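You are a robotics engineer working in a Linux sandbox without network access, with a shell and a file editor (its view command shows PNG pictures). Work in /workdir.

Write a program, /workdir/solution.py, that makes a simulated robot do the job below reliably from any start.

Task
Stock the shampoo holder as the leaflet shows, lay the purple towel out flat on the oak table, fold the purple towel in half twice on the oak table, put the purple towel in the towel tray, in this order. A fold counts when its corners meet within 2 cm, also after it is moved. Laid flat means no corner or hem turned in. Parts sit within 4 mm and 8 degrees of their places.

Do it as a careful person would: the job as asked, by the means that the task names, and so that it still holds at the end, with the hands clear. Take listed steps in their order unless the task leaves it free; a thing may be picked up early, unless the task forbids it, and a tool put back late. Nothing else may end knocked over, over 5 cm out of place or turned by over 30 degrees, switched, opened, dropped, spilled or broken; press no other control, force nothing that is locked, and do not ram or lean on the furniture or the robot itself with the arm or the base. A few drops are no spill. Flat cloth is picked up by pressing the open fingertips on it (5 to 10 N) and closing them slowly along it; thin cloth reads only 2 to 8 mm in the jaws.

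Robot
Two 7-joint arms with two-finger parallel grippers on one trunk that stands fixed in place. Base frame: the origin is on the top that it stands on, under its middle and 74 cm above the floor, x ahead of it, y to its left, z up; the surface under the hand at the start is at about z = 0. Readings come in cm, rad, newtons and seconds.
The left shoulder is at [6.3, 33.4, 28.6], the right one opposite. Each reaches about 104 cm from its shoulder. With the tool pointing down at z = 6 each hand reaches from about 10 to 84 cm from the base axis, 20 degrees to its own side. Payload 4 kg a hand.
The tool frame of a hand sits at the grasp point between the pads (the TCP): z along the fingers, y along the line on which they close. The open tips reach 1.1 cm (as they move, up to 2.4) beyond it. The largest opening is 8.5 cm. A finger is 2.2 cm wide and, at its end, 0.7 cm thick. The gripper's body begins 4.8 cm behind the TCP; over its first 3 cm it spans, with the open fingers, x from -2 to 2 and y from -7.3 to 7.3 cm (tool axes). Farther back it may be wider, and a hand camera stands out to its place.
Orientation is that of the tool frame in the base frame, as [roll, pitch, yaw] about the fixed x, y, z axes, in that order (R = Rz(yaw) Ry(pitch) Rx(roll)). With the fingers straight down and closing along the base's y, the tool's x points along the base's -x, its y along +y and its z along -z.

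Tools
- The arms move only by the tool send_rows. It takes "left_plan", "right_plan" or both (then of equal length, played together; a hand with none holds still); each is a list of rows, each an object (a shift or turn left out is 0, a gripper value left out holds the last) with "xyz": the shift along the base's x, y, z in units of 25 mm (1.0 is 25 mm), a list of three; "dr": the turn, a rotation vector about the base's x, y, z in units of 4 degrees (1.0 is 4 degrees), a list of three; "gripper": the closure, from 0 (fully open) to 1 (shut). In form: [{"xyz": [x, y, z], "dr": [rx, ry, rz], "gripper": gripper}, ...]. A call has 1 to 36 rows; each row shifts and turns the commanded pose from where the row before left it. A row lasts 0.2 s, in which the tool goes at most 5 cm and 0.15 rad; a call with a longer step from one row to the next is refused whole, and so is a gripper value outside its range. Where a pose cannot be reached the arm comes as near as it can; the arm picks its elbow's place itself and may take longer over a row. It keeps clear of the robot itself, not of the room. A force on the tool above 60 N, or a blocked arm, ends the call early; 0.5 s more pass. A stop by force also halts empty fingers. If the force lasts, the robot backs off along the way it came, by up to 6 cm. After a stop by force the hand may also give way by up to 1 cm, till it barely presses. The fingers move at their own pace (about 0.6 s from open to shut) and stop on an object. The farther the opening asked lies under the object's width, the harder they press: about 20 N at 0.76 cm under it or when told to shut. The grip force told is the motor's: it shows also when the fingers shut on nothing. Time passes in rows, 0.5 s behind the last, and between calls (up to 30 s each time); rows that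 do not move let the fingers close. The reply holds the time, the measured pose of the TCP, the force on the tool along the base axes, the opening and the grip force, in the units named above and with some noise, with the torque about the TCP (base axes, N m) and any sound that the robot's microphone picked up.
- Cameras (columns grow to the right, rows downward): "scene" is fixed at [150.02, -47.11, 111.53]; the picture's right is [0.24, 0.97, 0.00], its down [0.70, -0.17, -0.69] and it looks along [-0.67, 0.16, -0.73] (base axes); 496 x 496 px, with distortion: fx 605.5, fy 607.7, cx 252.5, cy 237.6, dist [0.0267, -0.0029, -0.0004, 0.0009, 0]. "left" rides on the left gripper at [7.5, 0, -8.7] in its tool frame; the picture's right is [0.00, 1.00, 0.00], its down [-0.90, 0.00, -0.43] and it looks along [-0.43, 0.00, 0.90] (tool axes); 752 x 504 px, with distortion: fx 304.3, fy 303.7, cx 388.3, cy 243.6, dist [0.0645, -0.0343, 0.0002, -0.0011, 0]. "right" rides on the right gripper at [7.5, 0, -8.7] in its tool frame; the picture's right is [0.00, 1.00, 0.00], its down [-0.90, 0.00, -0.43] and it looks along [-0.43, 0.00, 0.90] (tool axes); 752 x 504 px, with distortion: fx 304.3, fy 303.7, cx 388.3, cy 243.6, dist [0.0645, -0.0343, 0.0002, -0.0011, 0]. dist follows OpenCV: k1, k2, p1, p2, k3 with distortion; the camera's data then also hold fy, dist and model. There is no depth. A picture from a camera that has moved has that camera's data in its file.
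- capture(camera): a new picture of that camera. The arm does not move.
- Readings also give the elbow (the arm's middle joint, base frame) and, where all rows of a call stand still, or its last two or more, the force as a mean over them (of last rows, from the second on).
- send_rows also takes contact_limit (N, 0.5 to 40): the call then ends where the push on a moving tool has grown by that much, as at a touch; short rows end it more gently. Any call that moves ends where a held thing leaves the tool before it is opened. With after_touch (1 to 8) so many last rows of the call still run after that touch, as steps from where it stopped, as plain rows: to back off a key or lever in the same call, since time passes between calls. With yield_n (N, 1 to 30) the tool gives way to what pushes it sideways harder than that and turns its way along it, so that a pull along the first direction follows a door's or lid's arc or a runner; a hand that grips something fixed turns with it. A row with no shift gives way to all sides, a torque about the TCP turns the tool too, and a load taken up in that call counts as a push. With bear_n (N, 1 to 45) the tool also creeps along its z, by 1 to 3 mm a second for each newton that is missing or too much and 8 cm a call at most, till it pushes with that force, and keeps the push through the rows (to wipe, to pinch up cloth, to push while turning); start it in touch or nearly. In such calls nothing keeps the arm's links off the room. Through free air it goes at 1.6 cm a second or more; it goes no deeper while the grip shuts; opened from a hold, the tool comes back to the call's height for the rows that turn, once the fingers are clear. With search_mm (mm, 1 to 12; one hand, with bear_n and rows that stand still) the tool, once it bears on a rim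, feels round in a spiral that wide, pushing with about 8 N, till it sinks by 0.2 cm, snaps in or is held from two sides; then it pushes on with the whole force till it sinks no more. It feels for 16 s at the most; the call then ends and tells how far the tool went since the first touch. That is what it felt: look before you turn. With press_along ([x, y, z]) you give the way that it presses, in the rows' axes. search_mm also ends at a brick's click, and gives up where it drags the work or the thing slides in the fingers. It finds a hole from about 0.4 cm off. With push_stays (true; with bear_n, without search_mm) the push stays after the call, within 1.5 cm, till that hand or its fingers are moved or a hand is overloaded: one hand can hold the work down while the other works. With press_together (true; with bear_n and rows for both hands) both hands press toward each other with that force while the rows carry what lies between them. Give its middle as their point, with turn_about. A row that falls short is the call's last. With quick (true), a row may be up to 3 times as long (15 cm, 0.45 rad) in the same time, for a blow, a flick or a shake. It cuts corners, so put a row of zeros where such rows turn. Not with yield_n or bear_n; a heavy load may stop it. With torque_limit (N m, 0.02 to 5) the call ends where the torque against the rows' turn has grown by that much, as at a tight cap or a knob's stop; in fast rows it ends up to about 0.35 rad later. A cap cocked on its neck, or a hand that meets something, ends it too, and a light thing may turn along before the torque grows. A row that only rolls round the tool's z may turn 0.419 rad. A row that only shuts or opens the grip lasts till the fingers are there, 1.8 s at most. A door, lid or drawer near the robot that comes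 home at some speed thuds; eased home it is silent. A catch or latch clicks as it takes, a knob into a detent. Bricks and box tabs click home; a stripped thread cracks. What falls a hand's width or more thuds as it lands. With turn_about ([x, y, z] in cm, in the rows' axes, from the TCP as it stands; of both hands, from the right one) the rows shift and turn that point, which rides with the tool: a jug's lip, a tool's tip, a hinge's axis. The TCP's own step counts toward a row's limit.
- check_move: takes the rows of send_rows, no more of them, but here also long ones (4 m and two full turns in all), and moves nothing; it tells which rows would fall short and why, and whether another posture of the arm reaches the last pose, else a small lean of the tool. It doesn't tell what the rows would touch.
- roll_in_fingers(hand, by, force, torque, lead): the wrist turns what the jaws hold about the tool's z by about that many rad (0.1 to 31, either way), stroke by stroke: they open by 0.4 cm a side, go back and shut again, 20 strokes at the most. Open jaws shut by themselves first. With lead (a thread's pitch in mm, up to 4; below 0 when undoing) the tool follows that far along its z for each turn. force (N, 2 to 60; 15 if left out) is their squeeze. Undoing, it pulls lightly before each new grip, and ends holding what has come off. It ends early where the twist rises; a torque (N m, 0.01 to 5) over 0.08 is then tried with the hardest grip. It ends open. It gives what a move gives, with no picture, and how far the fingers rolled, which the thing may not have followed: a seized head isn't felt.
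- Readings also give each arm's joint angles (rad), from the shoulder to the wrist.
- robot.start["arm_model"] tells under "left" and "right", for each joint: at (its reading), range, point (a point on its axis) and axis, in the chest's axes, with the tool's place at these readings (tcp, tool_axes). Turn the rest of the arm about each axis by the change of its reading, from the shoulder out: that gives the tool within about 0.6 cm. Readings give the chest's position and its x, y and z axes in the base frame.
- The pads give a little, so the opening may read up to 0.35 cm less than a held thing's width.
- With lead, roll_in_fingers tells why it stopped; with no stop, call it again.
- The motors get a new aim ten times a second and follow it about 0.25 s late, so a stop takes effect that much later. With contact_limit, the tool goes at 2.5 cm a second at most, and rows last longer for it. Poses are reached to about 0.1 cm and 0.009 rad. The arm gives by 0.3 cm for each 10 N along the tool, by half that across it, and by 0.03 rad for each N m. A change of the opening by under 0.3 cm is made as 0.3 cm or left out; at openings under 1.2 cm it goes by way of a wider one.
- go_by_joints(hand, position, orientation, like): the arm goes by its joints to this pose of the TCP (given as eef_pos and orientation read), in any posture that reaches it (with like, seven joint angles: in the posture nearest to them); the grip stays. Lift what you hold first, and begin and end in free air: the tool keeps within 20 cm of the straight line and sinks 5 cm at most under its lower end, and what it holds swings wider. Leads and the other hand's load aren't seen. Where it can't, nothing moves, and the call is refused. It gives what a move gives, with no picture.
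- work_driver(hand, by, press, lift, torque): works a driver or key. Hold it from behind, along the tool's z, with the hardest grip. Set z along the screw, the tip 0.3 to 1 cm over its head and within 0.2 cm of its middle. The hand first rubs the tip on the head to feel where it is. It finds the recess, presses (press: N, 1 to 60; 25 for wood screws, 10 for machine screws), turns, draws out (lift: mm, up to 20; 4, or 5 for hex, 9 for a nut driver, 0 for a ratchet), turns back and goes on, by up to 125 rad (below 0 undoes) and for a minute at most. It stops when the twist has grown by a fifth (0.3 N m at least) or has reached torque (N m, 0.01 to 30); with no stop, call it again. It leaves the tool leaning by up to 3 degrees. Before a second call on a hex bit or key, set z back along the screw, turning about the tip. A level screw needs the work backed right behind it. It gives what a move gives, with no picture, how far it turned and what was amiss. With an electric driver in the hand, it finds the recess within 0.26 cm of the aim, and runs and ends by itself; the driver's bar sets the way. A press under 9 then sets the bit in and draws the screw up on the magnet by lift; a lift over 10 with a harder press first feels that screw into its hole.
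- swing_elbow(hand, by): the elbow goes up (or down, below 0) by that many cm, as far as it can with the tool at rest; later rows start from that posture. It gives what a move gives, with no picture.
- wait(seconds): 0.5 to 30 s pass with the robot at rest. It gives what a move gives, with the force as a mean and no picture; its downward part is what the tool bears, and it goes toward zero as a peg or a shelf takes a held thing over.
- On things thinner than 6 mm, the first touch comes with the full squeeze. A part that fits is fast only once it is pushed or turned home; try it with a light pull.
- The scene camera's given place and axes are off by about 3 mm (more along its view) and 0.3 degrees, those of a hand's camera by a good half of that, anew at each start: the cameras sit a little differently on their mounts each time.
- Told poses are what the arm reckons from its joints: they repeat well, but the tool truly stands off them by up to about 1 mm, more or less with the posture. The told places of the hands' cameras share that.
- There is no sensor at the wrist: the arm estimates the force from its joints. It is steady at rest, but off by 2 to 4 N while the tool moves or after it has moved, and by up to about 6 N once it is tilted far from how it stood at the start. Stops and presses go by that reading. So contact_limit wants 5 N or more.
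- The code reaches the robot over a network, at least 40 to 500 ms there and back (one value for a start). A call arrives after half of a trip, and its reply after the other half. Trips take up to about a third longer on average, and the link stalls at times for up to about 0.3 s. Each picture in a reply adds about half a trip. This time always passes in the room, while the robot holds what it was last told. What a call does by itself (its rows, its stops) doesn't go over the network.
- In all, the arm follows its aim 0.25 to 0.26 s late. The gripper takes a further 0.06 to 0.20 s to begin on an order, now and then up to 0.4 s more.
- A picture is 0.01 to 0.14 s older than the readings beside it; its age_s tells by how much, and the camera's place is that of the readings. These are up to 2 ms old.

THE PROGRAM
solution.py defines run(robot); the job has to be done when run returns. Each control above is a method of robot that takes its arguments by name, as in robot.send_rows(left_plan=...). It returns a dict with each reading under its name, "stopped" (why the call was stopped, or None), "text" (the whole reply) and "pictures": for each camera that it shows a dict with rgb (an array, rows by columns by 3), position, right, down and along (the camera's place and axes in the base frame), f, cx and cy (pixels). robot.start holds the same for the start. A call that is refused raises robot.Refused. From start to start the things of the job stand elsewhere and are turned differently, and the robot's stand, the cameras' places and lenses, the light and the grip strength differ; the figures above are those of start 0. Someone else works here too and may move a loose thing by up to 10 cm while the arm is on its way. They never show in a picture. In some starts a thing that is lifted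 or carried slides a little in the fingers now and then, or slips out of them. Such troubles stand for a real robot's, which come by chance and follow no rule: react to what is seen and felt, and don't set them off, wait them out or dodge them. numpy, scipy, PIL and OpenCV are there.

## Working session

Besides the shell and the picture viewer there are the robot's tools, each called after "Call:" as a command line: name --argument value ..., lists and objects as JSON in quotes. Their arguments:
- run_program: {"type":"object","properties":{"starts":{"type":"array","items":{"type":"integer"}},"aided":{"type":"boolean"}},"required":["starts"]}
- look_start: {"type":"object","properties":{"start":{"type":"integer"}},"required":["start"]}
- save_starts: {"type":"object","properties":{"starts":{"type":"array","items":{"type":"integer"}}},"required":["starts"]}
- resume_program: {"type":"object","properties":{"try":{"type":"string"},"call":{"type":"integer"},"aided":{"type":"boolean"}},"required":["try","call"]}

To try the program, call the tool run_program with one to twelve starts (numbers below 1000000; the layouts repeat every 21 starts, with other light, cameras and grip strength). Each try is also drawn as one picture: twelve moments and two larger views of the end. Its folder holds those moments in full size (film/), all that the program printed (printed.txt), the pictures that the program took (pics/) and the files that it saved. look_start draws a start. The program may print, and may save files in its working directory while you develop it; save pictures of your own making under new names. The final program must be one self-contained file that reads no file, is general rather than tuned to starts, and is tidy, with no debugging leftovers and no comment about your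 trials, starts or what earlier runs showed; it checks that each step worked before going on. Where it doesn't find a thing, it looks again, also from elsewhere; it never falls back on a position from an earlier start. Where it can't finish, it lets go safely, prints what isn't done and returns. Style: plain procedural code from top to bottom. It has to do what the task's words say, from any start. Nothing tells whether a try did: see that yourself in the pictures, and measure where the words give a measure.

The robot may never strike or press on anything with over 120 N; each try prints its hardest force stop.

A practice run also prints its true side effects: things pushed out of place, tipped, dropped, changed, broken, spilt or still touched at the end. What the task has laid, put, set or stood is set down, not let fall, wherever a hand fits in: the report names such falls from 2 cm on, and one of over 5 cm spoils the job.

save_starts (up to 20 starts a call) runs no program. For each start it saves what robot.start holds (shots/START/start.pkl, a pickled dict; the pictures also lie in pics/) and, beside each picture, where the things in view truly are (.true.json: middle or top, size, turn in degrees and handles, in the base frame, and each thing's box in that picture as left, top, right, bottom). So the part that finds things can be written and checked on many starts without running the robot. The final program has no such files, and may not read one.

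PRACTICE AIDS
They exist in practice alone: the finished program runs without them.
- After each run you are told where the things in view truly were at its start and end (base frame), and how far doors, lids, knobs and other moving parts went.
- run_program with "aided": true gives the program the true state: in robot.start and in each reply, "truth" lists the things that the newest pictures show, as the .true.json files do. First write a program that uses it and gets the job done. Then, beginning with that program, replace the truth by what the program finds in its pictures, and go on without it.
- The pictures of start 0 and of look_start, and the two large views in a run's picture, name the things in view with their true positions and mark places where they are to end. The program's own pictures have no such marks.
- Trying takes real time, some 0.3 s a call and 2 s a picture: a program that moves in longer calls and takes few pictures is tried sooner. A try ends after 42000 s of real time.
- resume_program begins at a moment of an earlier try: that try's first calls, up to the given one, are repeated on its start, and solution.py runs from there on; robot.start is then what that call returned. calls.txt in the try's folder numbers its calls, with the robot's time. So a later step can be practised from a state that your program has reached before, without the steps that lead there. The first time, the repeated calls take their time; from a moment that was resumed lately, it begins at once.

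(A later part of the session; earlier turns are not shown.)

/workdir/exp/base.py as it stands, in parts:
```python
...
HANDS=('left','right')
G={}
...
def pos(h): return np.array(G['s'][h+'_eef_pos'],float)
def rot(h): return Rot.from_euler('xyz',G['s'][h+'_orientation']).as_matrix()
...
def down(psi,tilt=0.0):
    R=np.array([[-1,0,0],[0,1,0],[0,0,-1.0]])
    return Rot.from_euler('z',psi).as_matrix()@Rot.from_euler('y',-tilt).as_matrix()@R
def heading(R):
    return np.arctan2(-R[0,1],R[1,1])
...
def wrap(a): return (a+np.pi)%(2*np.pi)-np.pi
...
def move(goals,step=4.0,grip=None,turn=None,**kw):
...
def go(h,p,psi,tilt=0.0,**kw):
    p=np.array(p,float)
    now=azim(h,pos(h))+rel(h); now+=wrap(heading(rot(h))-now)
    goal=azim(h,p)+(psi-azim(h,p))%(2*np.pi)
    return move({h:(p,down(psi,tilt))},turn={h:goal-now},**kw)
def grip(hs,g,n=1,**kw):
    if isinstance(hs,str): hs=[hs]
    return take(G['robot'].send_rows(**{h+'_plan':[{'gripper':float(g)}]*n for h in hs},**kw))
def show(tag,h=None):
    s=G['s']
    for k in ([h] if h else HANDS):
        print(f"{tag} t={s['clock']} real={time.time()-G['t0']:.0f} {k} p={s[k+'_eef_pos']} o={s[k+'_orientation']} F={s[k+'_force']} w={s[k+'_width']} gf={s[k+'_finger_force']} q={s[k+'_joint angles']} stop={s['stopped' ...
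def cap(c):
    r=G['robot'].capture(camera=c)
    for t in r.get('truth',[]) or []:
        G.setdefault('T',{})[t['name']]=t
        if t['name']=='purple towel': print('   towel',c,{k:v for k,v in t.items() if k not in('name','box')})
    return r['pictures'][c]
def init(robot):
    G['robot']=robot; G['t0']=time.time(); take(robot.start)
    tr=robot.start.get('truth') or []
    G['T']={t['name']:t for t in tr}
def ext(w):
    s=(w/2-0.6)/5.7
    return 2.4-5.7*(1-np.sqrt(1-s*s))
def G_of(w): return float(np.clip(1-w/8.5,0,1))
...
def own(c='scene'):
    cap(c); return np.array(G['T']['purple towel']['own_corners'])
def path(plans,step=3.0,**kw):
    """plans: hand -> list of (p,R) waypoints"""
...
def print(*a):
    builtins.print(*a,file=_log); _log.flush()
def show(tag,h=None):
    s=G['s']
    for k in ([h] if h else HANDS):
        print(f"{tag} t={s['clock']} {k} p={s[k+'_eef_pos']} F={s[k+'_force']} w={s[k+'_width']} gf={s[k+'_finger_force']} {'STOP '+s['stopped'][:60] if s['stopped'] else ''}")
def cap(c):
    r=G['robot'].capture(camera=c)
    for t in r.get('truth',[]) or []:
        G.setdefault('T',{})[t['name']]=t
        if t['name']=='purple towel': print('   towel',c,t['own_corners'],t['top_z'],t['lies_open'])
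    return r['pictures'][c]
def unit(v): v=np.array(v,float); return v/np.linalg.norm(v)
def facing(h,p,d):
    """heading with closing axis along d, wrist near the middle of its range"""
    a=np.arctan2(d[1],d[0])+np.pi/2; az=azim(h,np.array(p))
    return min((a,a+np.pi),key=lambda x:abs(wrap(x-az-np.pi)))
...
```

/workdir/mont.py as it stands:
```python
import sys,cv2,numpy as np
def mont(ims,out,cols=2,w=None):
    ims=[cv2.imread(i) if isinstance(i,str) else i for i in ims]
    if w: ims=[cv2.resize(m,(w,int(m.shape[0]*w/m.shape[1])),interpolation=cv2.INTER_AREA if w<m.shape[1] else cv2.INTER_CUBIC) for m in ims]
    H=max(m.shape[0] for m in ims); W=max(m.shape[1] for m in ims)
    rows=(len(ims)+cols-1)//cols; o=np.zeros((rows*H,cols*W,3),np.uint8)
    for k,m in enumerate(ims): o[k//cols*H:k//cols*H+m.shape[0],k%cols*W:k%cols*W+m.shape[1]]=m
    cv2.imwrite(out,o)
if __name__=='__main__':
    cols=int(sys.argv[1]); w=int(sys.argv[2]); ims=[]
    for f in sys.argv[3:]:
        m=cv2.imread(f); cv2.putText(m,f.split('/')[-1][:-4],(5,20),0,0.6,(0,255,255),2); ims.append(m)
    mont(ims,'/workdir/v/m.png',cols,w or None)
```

Call:
resume_program --try "007_start10" --call 28 --aided true

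```text
start 10: the program ran to its end; ended at 100 s after 16 calls; force stops 0; side effects: none; picture: runs/008_start10/film.png
truly, at the start (base frame, cm): shampoo holder middle [50.8, -27.5, 1.5], turned 178.0 degrees; small shampoo bottle middle [71.0, -54.4, 5.8], turned 102.0 degrees; small rinse bottle middle [71.0, -37.8, 5.8], turned -63.0 degrees; scalp tonic bottle middle [85.0, -29.6, 5.8], turned -78.0 degrees; small mask tub middle [63.1, -14.8, 2.1], turned -160.0 degrees; scalp brush middle [70.9, -27.8, 2.4], turned -139.0 degrees; purple towel middle [64.5, 3.7, 2.1], its own corners [[68.3, 3.8, 0.3], [71.1, -4.7, 3.2], [68.5, -5.1, 4.4], [47.8, 8.6, 0.7]], 29% lying open; oak table top [49.8, -1.0, 0.0], turned 90.0 degrees; towel tray top [68.0, 35.5, 0.5], turned 90.0 degrees
truly, at the end (base frame, cm): shampoo holder middle [50.8, -27.5, 1.5], turned 178.0 degrees; small shampoo bottle middle [71.0, -54.4, 5.8], turned 102.0 degrees; small rinse bottle middle [71.0, -37.8, 5.8], turned -63.0 degrees; scalp tonic bottle middle [85.0, -29.6, 5.8], turned -78.0 degrees; small mask tub middle [63.1, -14.8, 2.1], turned -160.0 degrees; scalp brush middle [70.9, -27.8, 2.4], turned -139.0 degrees; purple towel middle [39.1, 29.7, 0.4], its own corners [[27.6, 52.0, 0.3], [53.5, 49.0, 0.3], [52.1, 9.4, 1.5], [26.6, 8.5, 0.4]], 94% lying open; oak table top [49.8, -1.0, 0.0], turned 90.0 degrees; towel tray top [68.0, 35.5, 0.5], turned 90.0 degrees; shampoo holder leaflet middle [29.1, -20.1, 13.3], turned 91.0 degrees; towel tray middle [68.0, 35.5, 1.1], turned 90.0 degrees
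```

```bash
cd /workdir; R=$(ls -dt runs/* | head -1); echo $R; cat $R/log.txt;  python3 mont.py 4 400 $(ls $R/pics/*.png | grep -v 000_ | tail -8)
```

```text
runs/008_start10
      > taken
   towel scene [[35.4, 34.1, 0.3], [47.6, 47.2, 9.2], [53.2, 22.1, 9.0], [43.3, 2.9, 0.3]] 10.2 0.61
up t=82.6 left p=[41.99, 44.06, 35.99] F=[1.0, -1.3, -1.5] w=0.6 gf=4.4 
up t=82.6 right p=[42.06, 6.95, 35.94] F=[0.0, 1.5, -0.2] w=0.24 gf=40.1 
   towel scene [[35.5, 47.8, 11.8], [42.1, 44.1, 33.6], [41.9, 7.1, 34.5], [41.3, 5.6, 8.5]] 34.6 0.26
up t=83.5 left p=[42.08, 43.98, 35.98] F=[0.9, -1.4, -1.4] w=0.6 gf=4.8 
up t=83.5 right p=[41.98, 7.08, 36.01] F=[1.1, 1.4, -0.2] w=0.24 gf=40.0 
   towel scene [[34.6, 47.4, 11.9], [42.1, 44.0, 33.6], [41.8, 7.2, 34.5], [42.4, 5.6, 8.6]] 34.6 0.26
up t=85.2 left p=[29.87, 45.99, 35.88] F=[0.3, -0.6, -0.6] w=0.6 gf=4.0 
up t=85.2 right p=[29.96, 8.88, 36.04] F=[0.9, 0.7, 1.0] w=0.24 gf=39.4 
   towel scene [[23.7, 49.6, 11.7], [29.9, 46.0, 33.5], [29.8, 9.1, 34.6], [28.6, 7.3, 8.7]] 34.6 0.28
laid t=91.7 left p=[51.19, 47.02, 3.33] F=[0.4, -0.6, 1.1] w=0.6 gf=4.3 
laid t=91.7 right p=[51.16, 10.06, 3.31] F=[0.0, 0.3, 2.0] w=0.24 gf=40.1 
   towel scene [[27.7, 52.0, 0.3], [51.3, 47.0, 0.9], [51.0, 10.2, 1.8], [26.6, 8.5, 0.5]] 2.1 0.92
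      > left_mean force: [0.63, -0.46, 0.99]
      > right_mean force: [0.21, -0.62, 2.2]
open t=93.0 left p=[51.16, 47.02, 3.32] F=[0.6, -0.6, 1.3] w=4.0 gf=0.0 
open t=93.0 right p=[51.15, 10.07, 3.33] F=[0.2, -0.6, 2.4] w=4.04 gf=0.0 
   towel scene [[27.6, 52.0, 0.3], [51.9, 48.5, 0.8], [51.5, 10.1, 2.5], [26.6, 8.5, 0.4]] 2.5 0.93
   towel scene [[27.6, 52.0, 0.3], [53.5, 49.0, 0.3], [52.1, 9.4, 1.5], [26.6, 8.5, 0.4]] 2.1 0.94
   towel left [[27.6, 52.0, 0.3], [53.5, 49.0, 0.3], [52.1, 9.4, 1.5], [26.6, 8.5, 0.4]] 2.1 0.94
```

View /workdir/v/m.png

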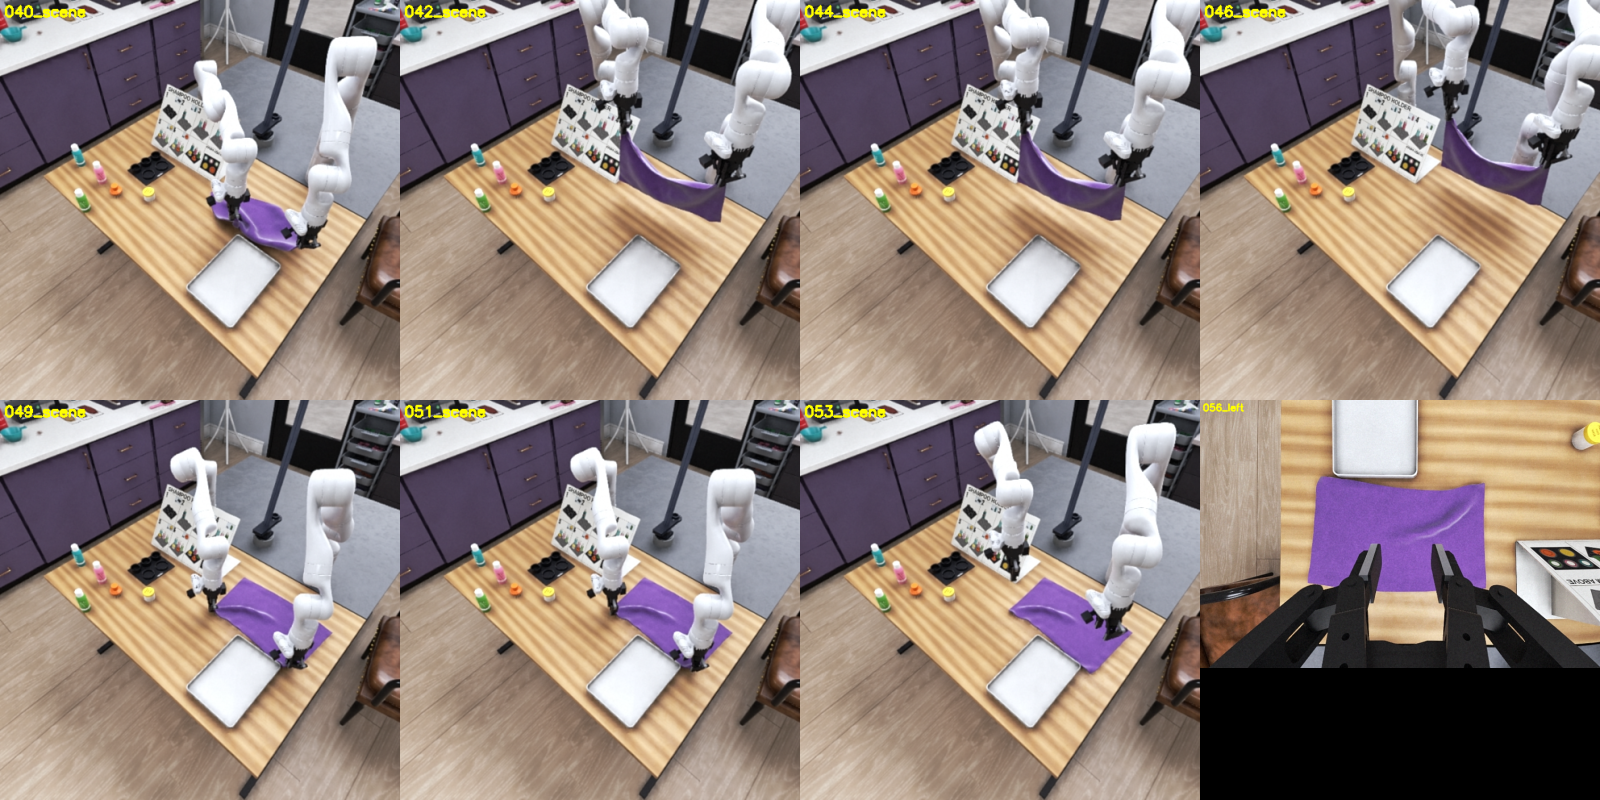

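```bash
cd /workdir; cat >> exp/base.py <<'E'
def take(r):
    G['s']=r
    for l in r['text'].split('\n'):
        k=l.split(':')[0]
        if not (k in('clock','chest position','chest axes','taken') or k.split('_',1)[-1] in ('eef_pos','orientation','force','torque','width','finger_force','joint angles','elbow','mean force') or 'joints allow' in k): print('      >',l[:260])
    return r
def tc(): 
    r=G['robot'].check_move(left_plan=[{}])
    for t in r.get('truth',[]):
        if t['name']=='purple towel': G['T'][t['name']]=t
    return np.array(G['T']['purple towel']['own_corners'])
def nip(spec,w=4.0,out=0.5,ztip=0.1,roll=0.0,n=4,anchor=1.0,tilt=0.0):
    """spec: hand -> (edge point, inward direction[, psi])"""
    robot=G['robot']; F={}
    for h,sp in spec.items():
        d=np.array([sp[1][0],sp[1][1],0.]); e=np.array([sp[0][0],sp[0][1],0.]); c=e+d*(w/2-out)
        psi=sp[2] if len(sp)>2 else facing(h,c,d)
        R=Rot.from_rotvec(-roll*np.cross([0,0,1],d)).as_matrix()@down(psi,tilt)
        F[h]=(c,d,R,psi)
    def at(h,ww,z):
        c,d,R,psi=F[h]
        return c+d*anchor*(w-ww)/2+np.array([0,0,z+1.1*abs(np.sin(tilt))+(ww/2+0.7)*abs(np.sin(roll))])-R[:,2]*ext(ww)
    for h in F: go(h,at(h,w,5),F[h][3],tilt,grip=G_of(w))
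    move({h:(at(h,w,1.5),F[h][2]) for h in F})
    plan={}
    for h in F:
        cmd=pos(h); rows=[]
        for ww,z,g in [(w,0.8,w),(w,0.4,w),(w,ztip,w),(w,ztip,w)]+[(max(x,0.5),ztip,x) for x in list(np.linspace(w,0,n+1)[1:])+[0]]:
            p=at(h,ww,z); rows.append({'xyz':list((p-cmd)/2.5),'gripper':G_of(g)}); cmd=p
        plan[h+'_plan']=rows
    take(robot.send_rows(**plan))
    for h in F: show('shut',h)
E
cat > exp/e6.py <<'E'
def run(robot):
    init(robot); C=own()
    go('left',[45,50,20],np.pi)
    d=unit([-1,1]); nip({'right':(C[2,:2],d)},w=5,out=0)
    p=pos('right'); path({'right':[(p+[0,0,2],None),(p+[1,-5.5,2],None),(p+[1,-5.5,0.7],None)]},step=1); show('pull','right')
    grip('right',G_of(5)); move({'right':(pos('right')+[0,0,10],None)}); C=own(); print('BASE',G['s']['clock'])
    for kw in [dict(w=4,out=0.5,n=4),dict(w=3,out=0.5,n=4),dict(w=2.5,out=0.7,n=3),dict(w=4,out=0.5,n=1),dict(w=3,out=0.5,n=4,roll=0.12),dict(w=3,out=0.5,n=4,roll=0.3),dict(w=4,out=1.5,n=4,anchor=0),dict(w=5,out=0.5,n=6)]:
        print(kw,G['s']['clock'])
        e=unit(C[3,:2]-C[0,:2]); d=np.array([-e[1],e[0]])
        nip({'left':(C[0,:2]+e*1.8,d),'right':(C[3,:2]-e*1.8,d,np.arctan2(d[1],d[0])-np.pi/2)},**kw)
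        P={h:pos(h) for h in HANDS}; C1=tc(); print('   moved',np.round(C1-C,1).tolist())
        path({h:[(P[h]+[*(d*1),6],None)] for h in HANDS}); C1=tc(); show('up')
        print('   rel',np.round(C1[0]-pos('left'),1),np.round(C1[3]-pos('right'),1)); cap('left'); cap('right')
        path({h:[(P[h]+[0,0,0.5],None)] for h in HANDS}); grip(HANDS,G_of(6)); path({h:[(P[h]+[0,0,6],None)] for h in HANDS}); C=tc(); print('   after',C.tolist())
E
cat exp/base.py exp/e6.py > solution.py
```

```text
(no output)
```

Call:
resume_program --try "008_start10" --call 44 --aided true

```text
start 10: the program ran to its end; ended at 216 s after 113 calls; force stops 0; side effects: none; picture: runs/009_start10/film.png
truly, at the start (base frame, cm): shampoo holder middle [50.8, -27.5, 1.5], turned 178.0 degrees; small shampoo bottle middle [71.0, -54.4, 5.8], turned 102.0 degrees; small rinse bottle middle [71.0, -37.8, 5.8], turned -63.0 degrees; scalp tonic bottle middle [85.0, -29.6, 5.8], turned -78.0 degrees; small mask tub middle [63.1, -14.8, 2.1], turned -160.0 degrees; scalp brush middle [70.9, -27.8, 2.4], turned -139.0 degrees; purple towel middle [64.5, 3.7, 2.1], its own corners [[68.3, 3.8, 0.3], [71.1, -4.7, 3.2], [68.5, -5.1, 4.4], [47.8, 8.6, 0.7]], 29% lying open; oak table top [49.8, -1.0, 0.0], turned 90.0 degrees; towel tray top [68.0, 35.5, 0.5], turned 90.0 degrees
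truly, at the end (base frame, cm): shampoo holder middle [50.8, -27.5, 1.5], turned 178.0 degrees; small shampoo bottle middle [71.0, -54.4, 5.8], turned 102.0 degrees; small rinse bottle middle [71.0, -37.8, 5.8], turned -63.0 degrees; scalp tonic bottle middle [85.0, -29.6, 5.8], turned -78.0 degrees; small mask tub middle [63.1, -14.8, 2.1], turned -160.0 degrees; scalp brush middle [70.9, -27.8, 2.4], turned -139.0 degrees; purple towel middle [38.6, 25.2, 0.3], its own corners [[26.5, 47.0, 0.7], [52.0, 46.1, 0.3], [50.4, 3.1, 0.3], [24.9, 4.4, 0.8]], 99% lying open; oak table top [49.8, -1.0, 0.0], turned 90.0 degrees; towel tray top [68.0, 35.5, 0.5], turned 90.0 degrees; shampoo holder leaflet middle [31.4, -19.7, 13.3], turned 86.0 degrees; towel tray middle [68.0, 35.5, 1.1], turned 90.0 degrees
```

```bash
cd /workdir; R=$(ls -dt runs/* | head -1); echo $R; grep -v '   towel' $R/log.txt;  python3 - <<E
import glob,cv2
from mont import mont
f=[x for x in sorted(glob.glob('$R/pics/*.png')) if 'scene' not in x][-16:]
mont([cv2.imread(x)[130:430,230:550] for x in f],'v/m.png',4)
E
```

```text
runs/009_start10
shut t=109.3 right p=[48.74, 12.84, 2.81] F=[-0.9, 0.6, 5.9] w=0.52 gf=26.3 
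pull t=112.1 right p=[49.83, 7.22, 3.27] F=[0.6, 1.3, -0.1] w=0.52 gf=26.2 
BASE 114.6
{'w': 4, 'out': 0.5, 'n': 4} 114.6
shut t=123.9 left p=[31.38, 45.93, 2.71] F=[-0.4, -0.2, 4.6] w=0.4 gf=40.0 
shut t=123.9 right p=[30.24, 6.46, 2.75] F=[-0.2, -0.2, 6.1] w=0.44 gf=39.7 
   moved [[3.1, -0.3, 0.0], [0.0, 0.0, 0.0], [0.0, 0.0, 0.0], [3.3, 0.1, 0.1]]
up t=125.9 left p=[32.33, 45.94, 8.54] F=[0.1, -0.3, -1.2] w=0.4 gf=39.6 
up t=125.9 right p=[31.19, 6.31, 8.49] F=[0.6, 1.1, 1.3] w=0.44 gf=39.6 
   rel [-0.   1.6 -2.4] [-0.1 -1.6 -2.2]
   after [[28.2, 47.7, 0.3], [53.2, 45.7, 0.5], [52.7, 3.7, 0.3], [27.1, 4.7, 0.4]]
{'w': 3, 'out': 0.5, 'n': 4} 129.8
shut t=135.7 left p=[30.39, 45.85, 2.72] F=[-1.0, -0.1, 6.9] w=0.32 gf=40.0 
shut t=135.7 right p=[29.28, 6.57, 2.79] F=[-0.6, 0.7, 5.8] w=0.28 gf=11.0 
   moved [[2.3, -0.1, 0.2], [0.0, 0.0, 0.0], [0.0, 0.0, 0.0], [2.3, 0.1, 0.4]]
up t=137.0 left p=[31.43, 45.77, 8.54] F=[-0.5, -1.4, -1.0] w=0.32 gf=39.9 
up t=137.0 right p=[30.39, 6.44, 8.63] F=[-0.9, 0.7, 0.1] w=0.24 gf=8.1 
   rel [ 0.1  1.7 -2.1] [ 0.  -1.7 -2. ]
   after [[28.4, 47.5, 1.2], [53.2, 45.7, 0.5], [51.9, 3.2, 0.3], [25.6, 4.7, 1.2]]
{'w': 2.5, 'out': 0.7, 'n': 3} 140.8
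shut t=146.0 left p=[29.77, 45.67, 2.72] F=[-1.5, 0.4, 8.0] w=0.56 gf=4.6 
shut t=146.0 right p=[27.25, 6.48, 2.74] F=[-1.6, -1.4, 7.8] w=0.24 gf=40.0 
   moved [[1.6, -0.2, 0.5], [0.0, 0.0, 0.0], [-0.3, -0.2, 0.0], [1.6, 0.2, 0.7]]
up t=147.3 left p=[30.81, 45.63, 8.5] F=[0.4, -1.5, -1.3] w=0.36 gf=39.6 
up t=147.3 right p=[28.37, 6.35, 8.52] F=[0.2, 1.2, 0.2] w=0.24 gf=40.1 
   rel [ 0.2  1.6 -1.1] [-0.1 -1.5 -0.8]
   after [[28.3, 47.5, 1.5], [53.2, 45.6, 0.5], [51.6, 3.0, 0.3], [25.5, 4.8, 1.2]]
{'w': 4, 'out': 0.5, 'n': 1} 151.0
shut t=156.0 left p=[31.3, 45.58, 2.69] F=[-2.3, -1.6, 6.6] w=0.4 gf=39.8 
shut t=156.0 right p=[28.74, 6.46, 2.76] F=[-3.6, 1.1, 7.4] w=0.28 gf=39.9 
   moved [[3.1, -0.1, -0.3], [0.0, 0.0, 0.0], [0.0, 0.0, 0.0], [3.2, 0.2, 1.1]]
up t=157.2 left p=[32.43, 45.51, 8.55] F=[0.5, 0.0, -0.2] w=0.4 gf=40.2 
up t=157.2 right p=[29.83, 6.33, 8.54] F=[-0.2, 0.2, 1.1] w=0.24 gf=39.9 
   rel [ 0.1  1.8 -1.6] [-0.1 -1.5 -0.4]
   after [[28.2, 47.3, 1.6], [53.2, 45.6, 0.5], [51.6, 3.0, 0.3], [25.4, 4.7, 0.7]]
{'w': 3, 'out': 0.5, 'n': 4, 'roll': 0.12} 161.6
shut t=172.5 left p=[29.99, 45.4, 2.68] F=[-0.4, -0.9, 1.8] w=0.36 gf=40.5 
shut t=172.5 right p=[27.4, 6.41, 2.74] F=[-0.7, -0.3, 5.1] w=0.24 gf=39.9 
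   moved [[2.0, -0.8, 0.1], [0.0, 0.0, 0.0], [-0.1, 0.0, 0.0], [2.0, 0.0, 0.8]]
up t=174.5 left p=[30.93, 45.36, 8.51] F=[0.2, -1.9, -1.7] w=0.36 gf=40.2 
up t=174.5 right p=[28.42, 6.28, 8.6] F=[0.4, 0.4, 0.3] w=0.24 gf=39.9 
   rel [ 0.2  1.1 -1. ] [ 0.1 -1.7 -1.2]
   after [[28.3, 47.3, 1.2], [53.2, 45.6, 0.5], [51.5, 3.0, 0.3], [25.4, 4.5, 0.9]]
{'w': 3, 'out': 0.5, 'n': 4, 'roll': 0.3} 178.1
      > left hand out of reach, approached as far as the arm can: row 2 (row 2: joint 4 at its end (1 is at the shoulder); short by 0.6 cm and 0.052 rad)
      > left hand out of reach, approached as far as the arm can: row 1 (row 1: joint 4 at its end (1 is at the shoulder); short by 1.3 cm and 0.0 rad)
shut t=182.7 left p=[28.71, 45.63, 4.89] F=[0.6, -0.7, -0.5] w=2.96 gf=0.0 
shut t=182.7 right p=[25.79, 6.22, 3.66] F=[0.1, 0.6, 0.2] w=3.04 gf=0.0 
   moved [[0.0, 0.0, 0.0], [0.0, 0.0, 0.0], [0.0, 0.0, 0.0], [0.0, 0.0, 0.0]]
up t=184.0 left p=[29.64, 45.5, 10.91] F=[0.5, -0.4, -1.6] w=2.96 gf=0.0 
up t=184.0 right p=[26.79, 6.17, 9.71] F=[0.5, 1.3, 1.4] w=3.04 gf=0.1 
   rel [-1.3  1.8 -9.7] [-1.4 -1.7 -8.8]
   after [[28.3, 47.3, 1.2], [53.2, 45.6, 0.5], [51.5, 3.0, 0.3], [25.4, 4.5, 0.9]]
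{'w': 4, 'out': 1.5, 'n': 4, 'anchor': 0} 187.6
shut t=199.4 left p=[28.84, 45.43, 2.73] F=[3.0, -0.9, 5.7] w=0.68 gf=5.6 
shut t=199.4 right p=[26.13, 6.44, 2.75] F=[1.1, 0.8, 6.4] w=0.36 gf=12.1 
   moved [[0.7, -0.8, 0.5], [-0.7, 0.3, -0.2], [-1.1, -0.1, 0.0], [0.6, 0.4, 1.0]]
up t=200.8 left p=[29.68, 45.41, 8.51] F=[1.5, -1.3, -0.8] w=0.36 gf=39.8 
up t=200.8 right p=[27.05, 6.3, 8.53] F=[0.8, 0.8, 0.4] w=0.32 gf=10.2 
   rel [ 0.   1.1 -1. ] [-0.2 -1.5 -0.8]
   after [[27.1, 47.3, 1.2], [52.3, 46.0, 0.3], [50.2, 3.0, 0.3], [24.1, 4.5, 1.0]]
{'w': 5, 'out': 0.5, 'n': 6} 204.4
shut t=210.6 left p=[31.24, 45.3, 2.71] F=[-1.8, -1.1, 7.2] w=0.64 gf=20.8 
shut t=210.6 right p=[28.47, 6.14, 2.75] F=[-2.1, 0.6, 6.2] w=0.8 gf=4.5 
   moved [[4.0, -0.3, -0.3], [0.0, 0.0, 0.0], [0.0, 0.0, 0.0], [4.4, 0.6, 1.1]]
up t=211.9 left p=[32.19, 45.26, 8.6] F=[0.4, -0.2, -0.1] w=0.64 gf=20.9 
up t=211.9 right p=[29.51, 6.02, 8.61] F=[0.5, 0.7, 0.1] w=0.32 gf=35.4 
   rel [-0.1  1.7 -1.9] [-0.  -1.  -0.6]
   after [[26.5, 47.0, 0.7], [52.0, 46.1, 0.3], [50.4, 3.1, 0.3], [24.9, 4.4, 0.8]]
```

View /workdir/v/m.png

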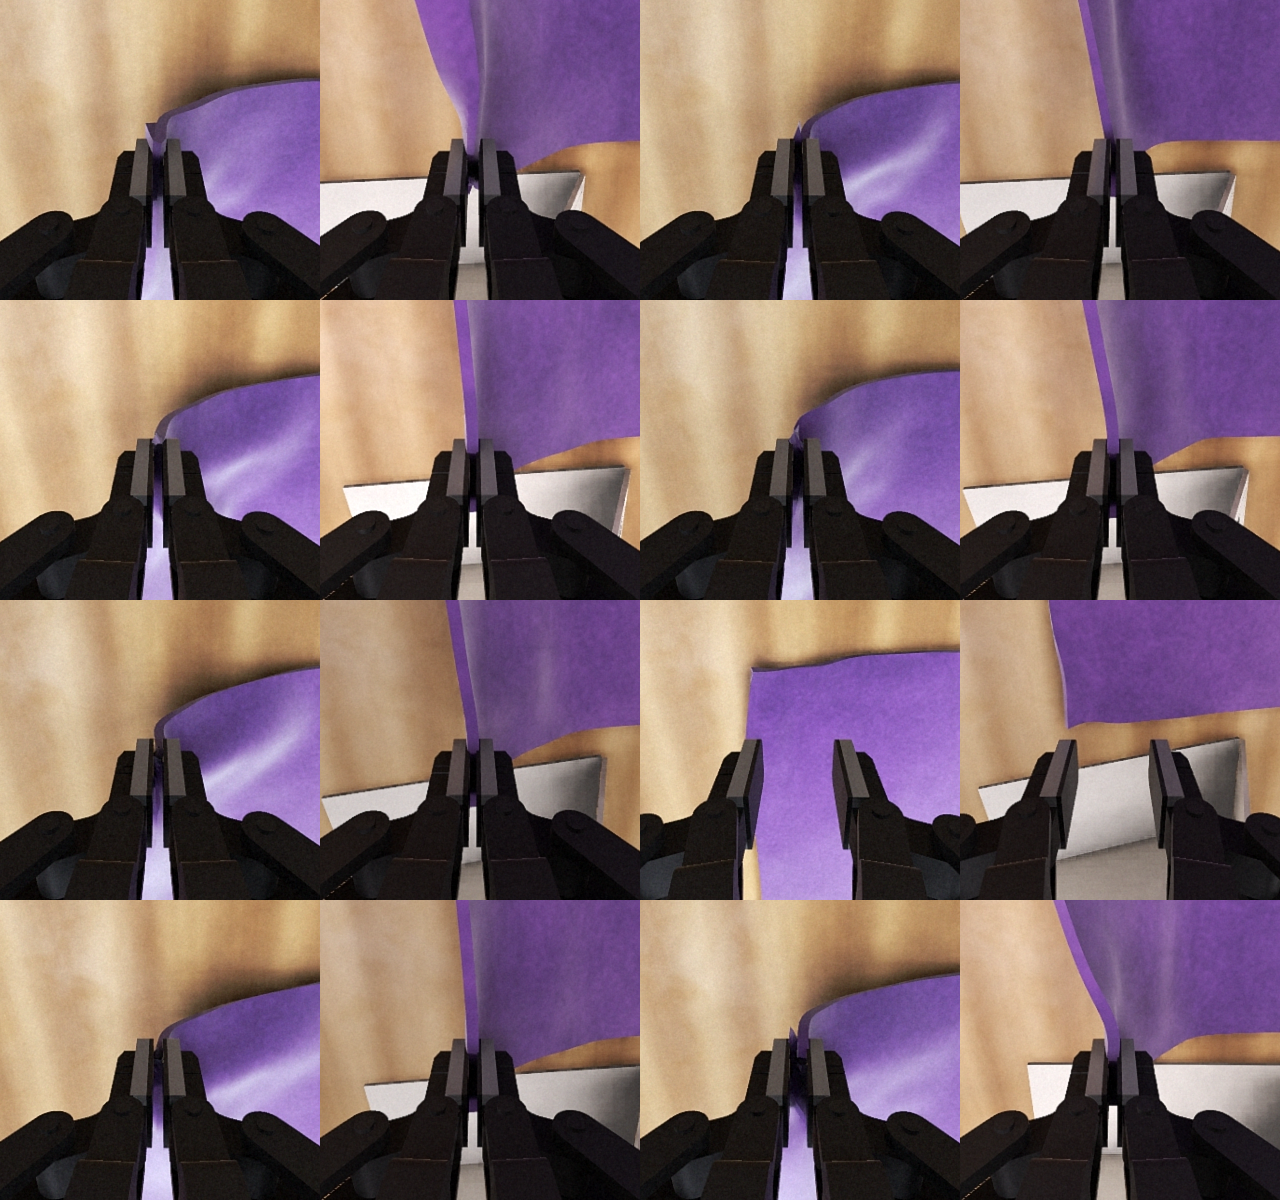

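```bash
cd /workdir; grep -n '114\.' runs/009_start10/calls.txt; cat >> exp/base.py <<'E'
def gaps(C):
    return ' '.join(f"{i}{j}:{np.round(C[i]-C[j],1).tolist()}" for i,j in ((0,1),(3,2),(0,3),(1,2)))
def fold_path(P,d,L,H,zend,n=10):
    out=[]
    for t in np.linspace(0,np.pi,n+1)[1:]:
        s=(1-np.cos(t))/2; s=0.5*s+0.5*t/np.pi
        out.append((P+np.array([*(d*L*s),H*np.sin(t)+zend*s]),None))
    return out
E
cat > exp/e7.py <<'E'
def run(robot):
    init(robot); C=own()
    e=unit(C[3,:2]-C[0,:2]); d=np.array([-e[1],e[0]])
    nip({'left':(C[0,:2]+e*1.8,d),'right':(C[3,:2]-e*1.8,d,np.arctan2(d[1],d[0])-np.pi/2)},w=3,out=0.5,n=3)
    P={h:pos(h) for h in HANDS}; tgt={'left':C[1,:2]+e*1.8-d*1.5,'right':C[2,:2]-e*1.8-d*1.5}
    path({h:fold_path(P[h],unit(tgt[h]-P[h][:2]),np.linalg.norm(tgt[h]-P[h][:2]),9,1.0) for h in HANDS},step=2); show('laid'); print(gaps(tc())); cap('scene'); cap('left')
    grip(HANDS,G_of(5)); print(gaps(tc())); cap('left')
    path({h:[(pos(h)+[0,0,8],None)] for h in HANDS}); C=own(); print(gaps(C)); cap('left'); cap('right'); print('F1 done',G['s']['clock'])
    go('right',[50,-15,25],np.pi)
    a=(C[0,:2]+C[1,:2])/2; b=(C[2,:2]+C[3,:2])/2; e=unit(b-a)
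    a=a-d*6.2; b=b-d*6.2
    nip({'left':(a,e)},w=4.5,out=0.7,n=4,ztip=0.2); cap('left')
    P=pos('left'); t=b-e*2.5
    path({'left':fold_path(P,unit(t-P[:2]),np.linalg.norm(t-P[:2]),15,2.0,14)},step=2); show('laid','left'); print(gaps(tc())); cap('scene'); cap('left')
    grip('left',G_of(6)); print(gaps(tc()))
    path({'left':[(pos('left')+[0,0,8],None)]}); C=own(); print(gaps(C)); cap('left')
    go('left',[44,18,15],np.pi,-0.2); cap('left')
E
cat exp/base.py exp/e7.py > solution.py
```

```text
52:52 114.6 s send_rows
53:53 114.7 s capture
```

Call:
resume_program --try "009_start10" --call 52 --aided true

```text
start 10: the program ran to its end; ended at 154 s after 32 calls; force stops 0; side effects: none; picture: runs/010_start10/film.png
truly, at the start (base frame, cm): shampoo holder middle [50.8, -27.5, 1.5], turned 178.0 degrees; small shampoo bottle middle [71.0, -54.4, 5.8], turned 102.0 degrees; small rinse bottle middle [71.0, -37.8, 5.8], turned -63.0 degrees; scalp tonic bottle middle [85.0, -29.6, 5.8], turned -78.0 degrees; small mask tub middle [63.1, -14.8, 2.1], turned -160.0 degrees; scalp brush middle [70.9, -27.8, 2.4], turned -139.0 degrees; purple towel middle [64.5, 3.7, 2.1], its own corners [[68.3, 3.8, 0.3], [71.1, -4.7, 3.2], [68.5, -5.1, 4.4], [47.8, 8.6, 0.7]], 29% lying open; oak table top [49.8, -1.0, 0.0], turned 90.0 degrees; towel tray top [68.0, 35.5, 0.5], turned 90.0 degrees
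truly, at the end (base frame, cm): shampoo holder middle [50.8, -27.5, 1.5], turned 178.0 degrees; small shampoo bottle middle [71.0, -54.4, 5.8], turned 102.0 degrees; small rinse bottle middle [71.0, -37.8, 5.8], turned -63.0 degrees; scalp tonic bottle middle [85.0, -29.6, 5.8], turned -78.0 degrees; small mask tub middle [63.1, -14.8, 2.1], turned -160.0 degrees; scalp brush middle [70.9, -27.8, 2.4], turned -139.0 degrees; purple towel middle [45.5, 12.6, 1.3], its own corners [[51.6, 1.1, 0.9], [50.7, 2.1, 2.5], [51.4, 2.7, 0.3], [50.8, 2.8, 0.9]], 27% lying open; oak table top [49.8, -1.0, 0.0], turned 90.0 degrees; towel tray top [69.6, 35.2, 0.5], turned 88.0 degrees; shampoo holder leaflet middle [29.1, -20.1, 13.3], turned 91.0 degrees; towel tray middle [69.6, 35.2, 1.1], turned 88.0 degrees
```

```bash
cd /workdir; R=$(ls -dt runs/* | head -1); echo $R; cat $R/log.txt; python3 mont.py 4 480 $(ls $R/pics/*.png | tail -12)
```

```text
runs/010_start10
   towel scene [[28.2, 47.8, 0.3], [53.2, 45.7, 0.5], [52.8, 3.8, 0.3], [26.8, 4.7, 0.5]] 1.5 0.98
shut t=123.3 left p=[30.17, 45.86, 2.8] F=[-3.3, -1.7, 13.3] w=0.68 gf=26.2 
shut t=123.3 right p=[29.06, 6.58, 2.81] F=[-1.6, 1.1, 4.7] w=0.32 gf=11.1 
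laid t=127.9 left p=[51.85, 43.99, 3.54] F=[-1.4, -0.4, 2.9] w=0.4 gf=14.6 
laid t=127.9 right p=[51.44, 5.54, 3.56] F=[-1.2, 0.6, 2.5] w=0.24 gf=9.0 
01:[-1.4, -0.1, 0.5] 32:[-1.3, 1.1, 1.5] 03:[0.5, 41.1, -0.9] 12:[0.6, 42.3, 0.1]
   towel scene [[51.9, 45.6, 1.0], [53.3, 45.7, 0.5], [52.7, 3.4, 0.4], [51.4, 4.5, 1.9]] 2.9 0.49
   towel left [[51.9, 45.6, 1.0], [53.3, 45.7, 0.5], [52.7, 3.4, 0.4], [51.4, 4.5, 1.9]] 2.9 0.49
01:[0.4, -0.3, 1.7] 32:[-0.8, 1.6, 1.7] 03:[3.2, 41.0, 0.0] 12:[2.0, 42.9, 0.0]
   towel left [[53.3, 45.8, 2.0], [52.9, 46.1, 0.3], [50.9, 3.2, 0.3], [50.1, 4.8, 2.0]] 2.1 0.5
   towel scene [[53.3, 45.8, 2.0], [52.9, 46.1, 0.3], [51.2, 3.0, 0.3], [50.5, 3.3, 1.4]] 2.1 0.5
01:[0.4, -0.3, 1.7] 32:[-0.7, 0.3, 1.1] 03:[2.8, 42.5, 0.6] 12:[1.7, 43.1, 0.0]
   towel left [[53.3, 45.8, 2.0], [52.9, 46.1, 0.3], [51.2, 3.0, 0.3], [50.5, 3.3, 1.4]] 2.1 0.5
   towel right [[53.3, 45.8, 2.0], [52.9, 46.1, 0.3], [51.2, 3.0, 0.3], [50.5, 3.3, 1.4]] 2.1 0.5
F1 done 131.5
shut t=142.6 left p=[46.89, 42.64, 2.96] F=[0.3, -1.3, 6.4] w=0.96 gf=37.7 
   towel left [[52.9, 43.9, 4.8], [51.7, 45.8, 0.3], [51.3, 3.2, 0.3], [50.7, 3.4, 1.4]] 4.8 0.49
laid t=148.9 left p=[44.61, 5.76, 4.65] F=[1.3, -0.8, 3.3] w=0.96 gf=37.7 
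01:[1.3, -4.3, 3.2] 32:[-0.6, 0.2, 0.9] 03:[0.1, 1.5, 4.6] 12:[-1.8, 6.0, 2.3]
   towel scene [[51.0, 4.3, 5.8], [49.6, 8.7, 2.6], [51.4, 2.7, 0.3], [50.8, 2.9, 1.2]] 5.8 0.24
   towel left [[51.0, 4.3, 5.8], [49.6, 8.7, 2.6], [51.4, 2.7, 0.3], [50.8, 2.9, 1.2]] 5.8 0.24
01:[0.9, -1.1, -0.8] 32:[-0.6, 0.2, 0.9] 03:[0.7, -1.4, 1.7] 12:[-0.8, -0.1, 3.4]
   towel scene [[51.6, 1.1, 0.9], [50.7, 2.1, 2.5], [51.4, 2.7, 0.3], [50.8, 2.8, 0.9]] 4.4 0.27
01:[0.9, -1.0, -1.6] 32:[-0.6, 0.1, 0.6] 03:[0.8, -1.7, 0.0] 12:[-0.7, -0.6, 2.2]
   towel left [[51.6, 1.1, 0.9], [50.7, 2.1, 2.5], [51.4, 2.7, 0.3], [50.8, 2.8, 0.9]] 4.4 0.27
   towel left [[51.6, 1.1, 0.9], [50.7, 2.1, 2.5], [51.4, 2.7, 0.3], [50.8, 2.8, 0.9]] 4.4 0.27
```

View /workdir/v/m.png

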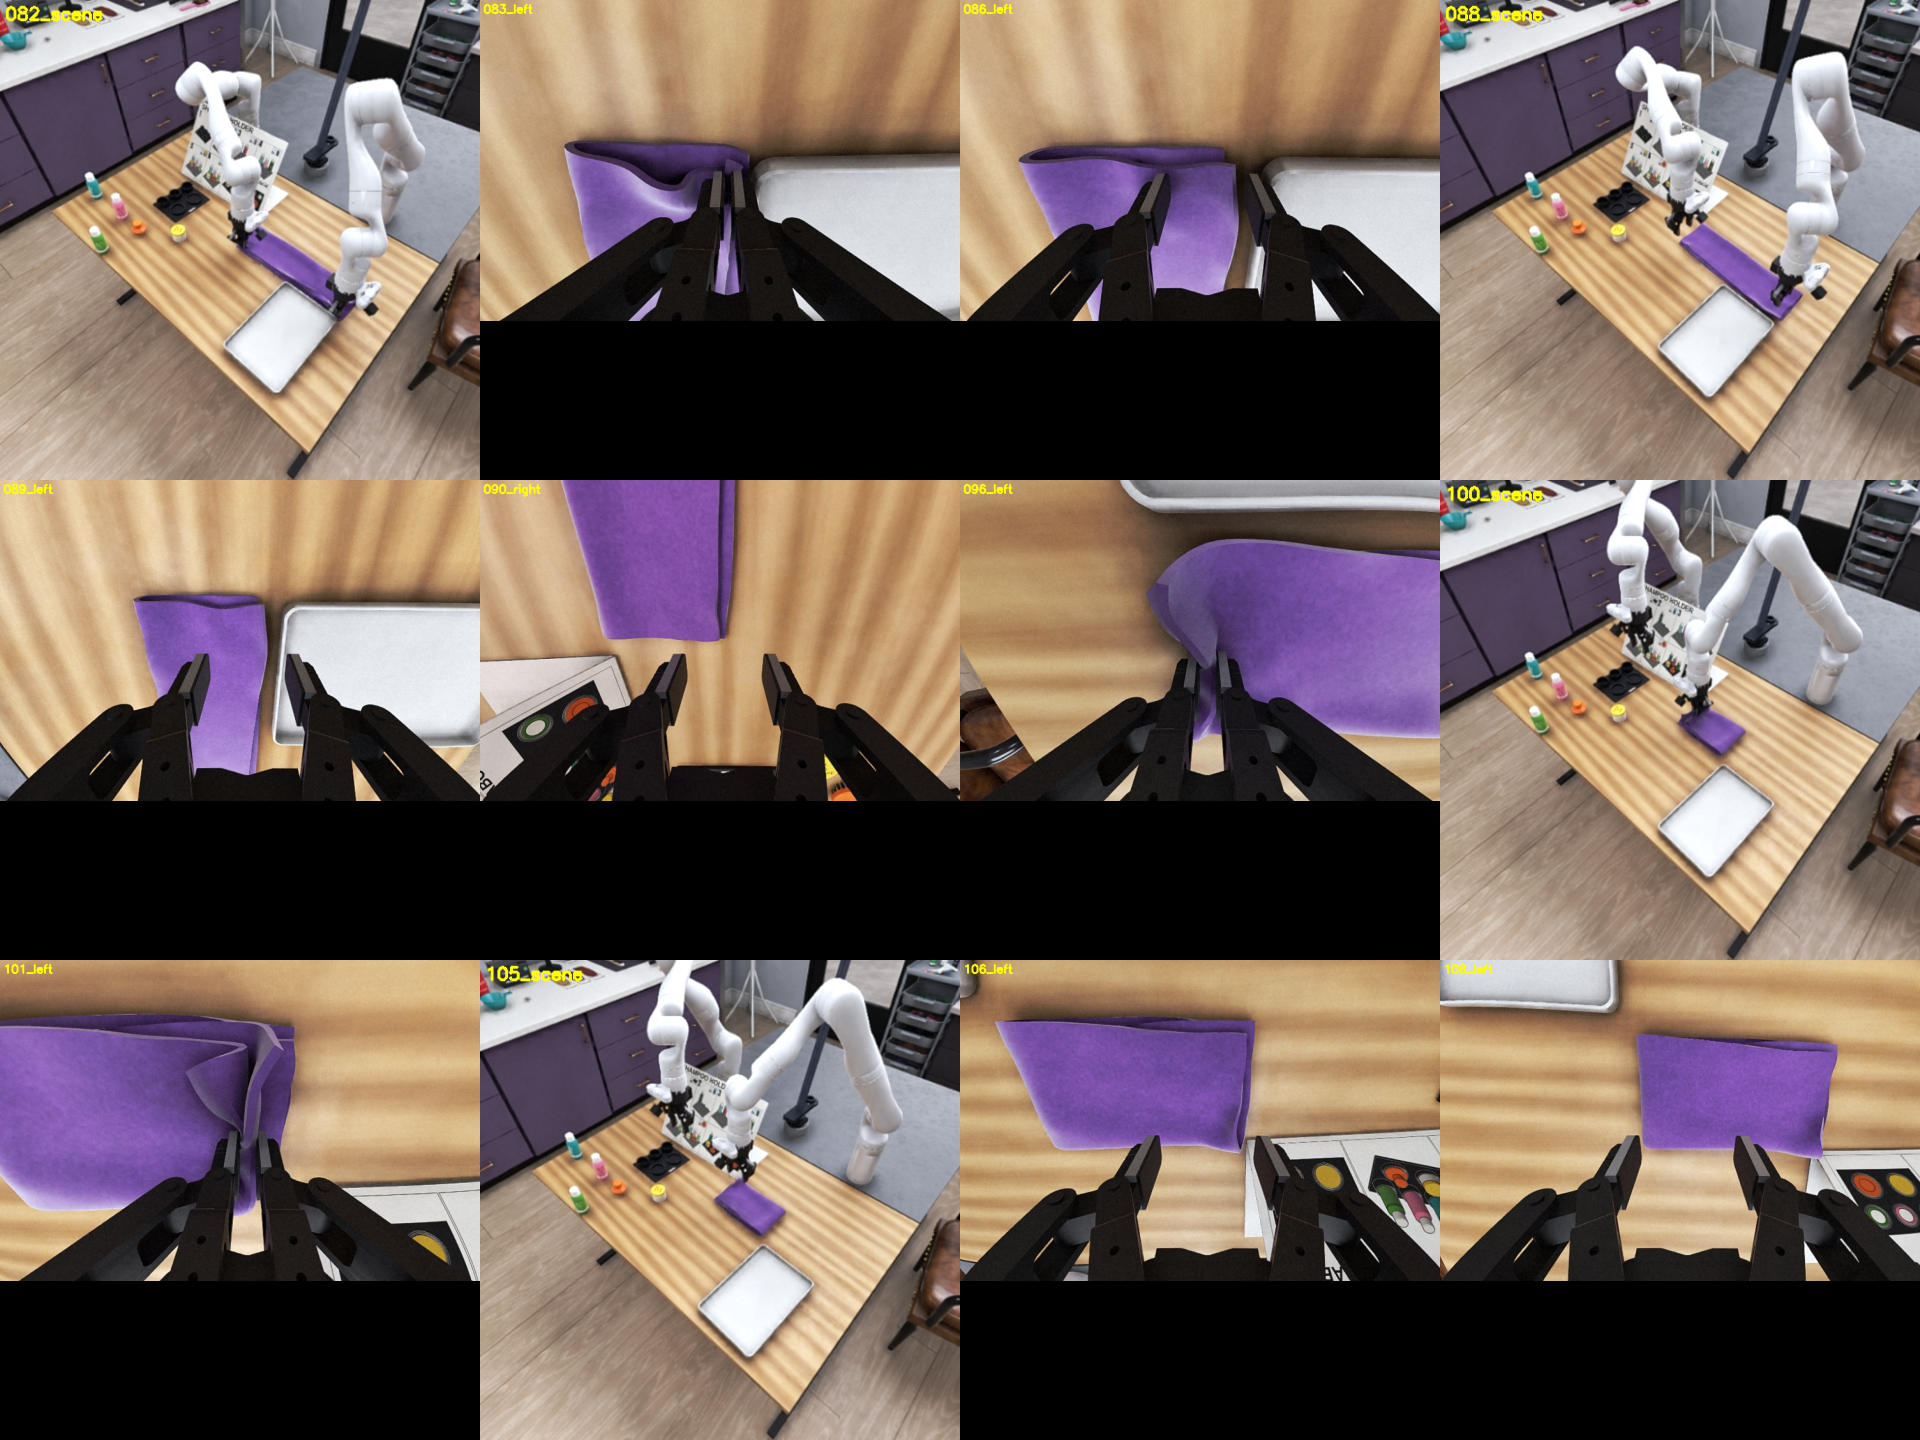

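```bash
cd /workdir; tail -1 runs/010_start10/calls.txt; cat > exp/e8.py <<'E'
def run(robot):
    init(robot); C=own(); import random
    mode='fold' if G['s'].get('clock') else 'open'
    take(robot.wait(seconds=0.5))
    go('right',[50,-30,30],np.pi)
    if mode=='fold': e,d=np.array([45.0,23.9]),unit([0,-1])
    else: e,d=np.array([44.6,2.0]),unit([0,1])
    print(mode)
    nip({'left':(e,d)},w=6,out=1.0,n=4,ztip=0.7); cap('left'); print(gaps(tc()))
    P=pos('left'); psi=heading(rot('left'))
    path({'left':[(P+[*(d*2),5],None),(P+[*(d*9),16],None),(P+[*(d*14),27],None)]},step=2); show('hang','left'); print(gaps(tc())); cap('scene')
    turn=wrap(0-np.arctan2(d[1],d[0]))
    go('left',[76,35.2,27],psi+turn,step=2); print(gaps(tc())); cap('scene')
    path({'left':[([76,35.2,22],None),([72,35.2,16],None),([64,35.2,7],None),([61,35.2,4.2],None)]},step=1.5); show('laid','left'); print(gaps(tc())); cap('left')
    grip('left',G_of(6)); print(gaps(tc()))
    path({'left':[(pos('left')+[0,0,10],None)]}); C=own(); print(gaps(C)); cap('left')
E
cat exp/base.py exp/e8.py > solution.py
```

```text
84 154.2 s capture
```

Call:
resume_program --try "010_start10" --call 83 --aided true

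```text
start 10: the program ran to its end; ended at 181 s after 22 calls; force stops 0; side effects: none; picture: runs/011_start10/film.png
truly, at the start (base frame, cm): shampoo holder middle [50.8, -27.5, 1.5], turned 178.0 degrees; small shampoo bottle middle [71.0, -54.4, 5.8], turned 102.0 degrees; small rinse bottle middle [71.0, -37.8, 5.8], turned -63.0 degrees; scalp tonic bottle middle [85.0, -29.6, 5.8], turned -78.0 degrees; small mask tub middle [63.1, -14.8, 2.1], turned -160.0 degrees; scalp brush middle [70.9, -27.8, 2.4], turned -139.0 degrees; purple towel middle [64.5, 3.7, 2.1], its own corners [[68.3, 3.8, 0.3], [71.1, -4.7, 3.2], [68.5, -5.1, 4.4], [47.8, 8.6, 0.7]], 29% lying open; oak table top [49.8, -1.0, 0.0], turned 90.0 degrees; towel tray top [68.0, 35.5, 0.5], turned 90.0 degrees
truly, at the end (base frame, cm): shampoo holder middle [50.8, -27.5, 1.5], turned 178.0 degrees; small shampoo bottle middle [71.0, -54.4, 5.8], turned 102.0 degrees; small rinse bottle middle [71.0, -37.8, 5.8], turned -63.0 degrees; scalp tonic bottle middle [85.0, -29.6, 5.8], turned -78.0 degrees; small mask tub middle [63.1, -14.8, 2.1], turned -160.0 degrees; scalp brush middle [70.9, -27.8, 2.4], turned -139.0 degrees; purple towel middle [68.2, 34.9, 2.3], its own corners [[75.8, 36.5, 0.7], [79.0, 37.7, 4.1], [74.7, 41.0, 0.7], [75.9, 39.9, 0.7]], 25% lying open; oak table top [49.8, -1.0, 0.0], turned 90.0 degrees; towel tray top [69.6, 35.2, 0.5], turned 88.0 degrees; towel tray middle [69.6, 35.2, 1.1], turned 88.0 degrees; shampoo holder leaflet middle [29.1, -20.1, 13.3], turned 91.0 degrees
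```

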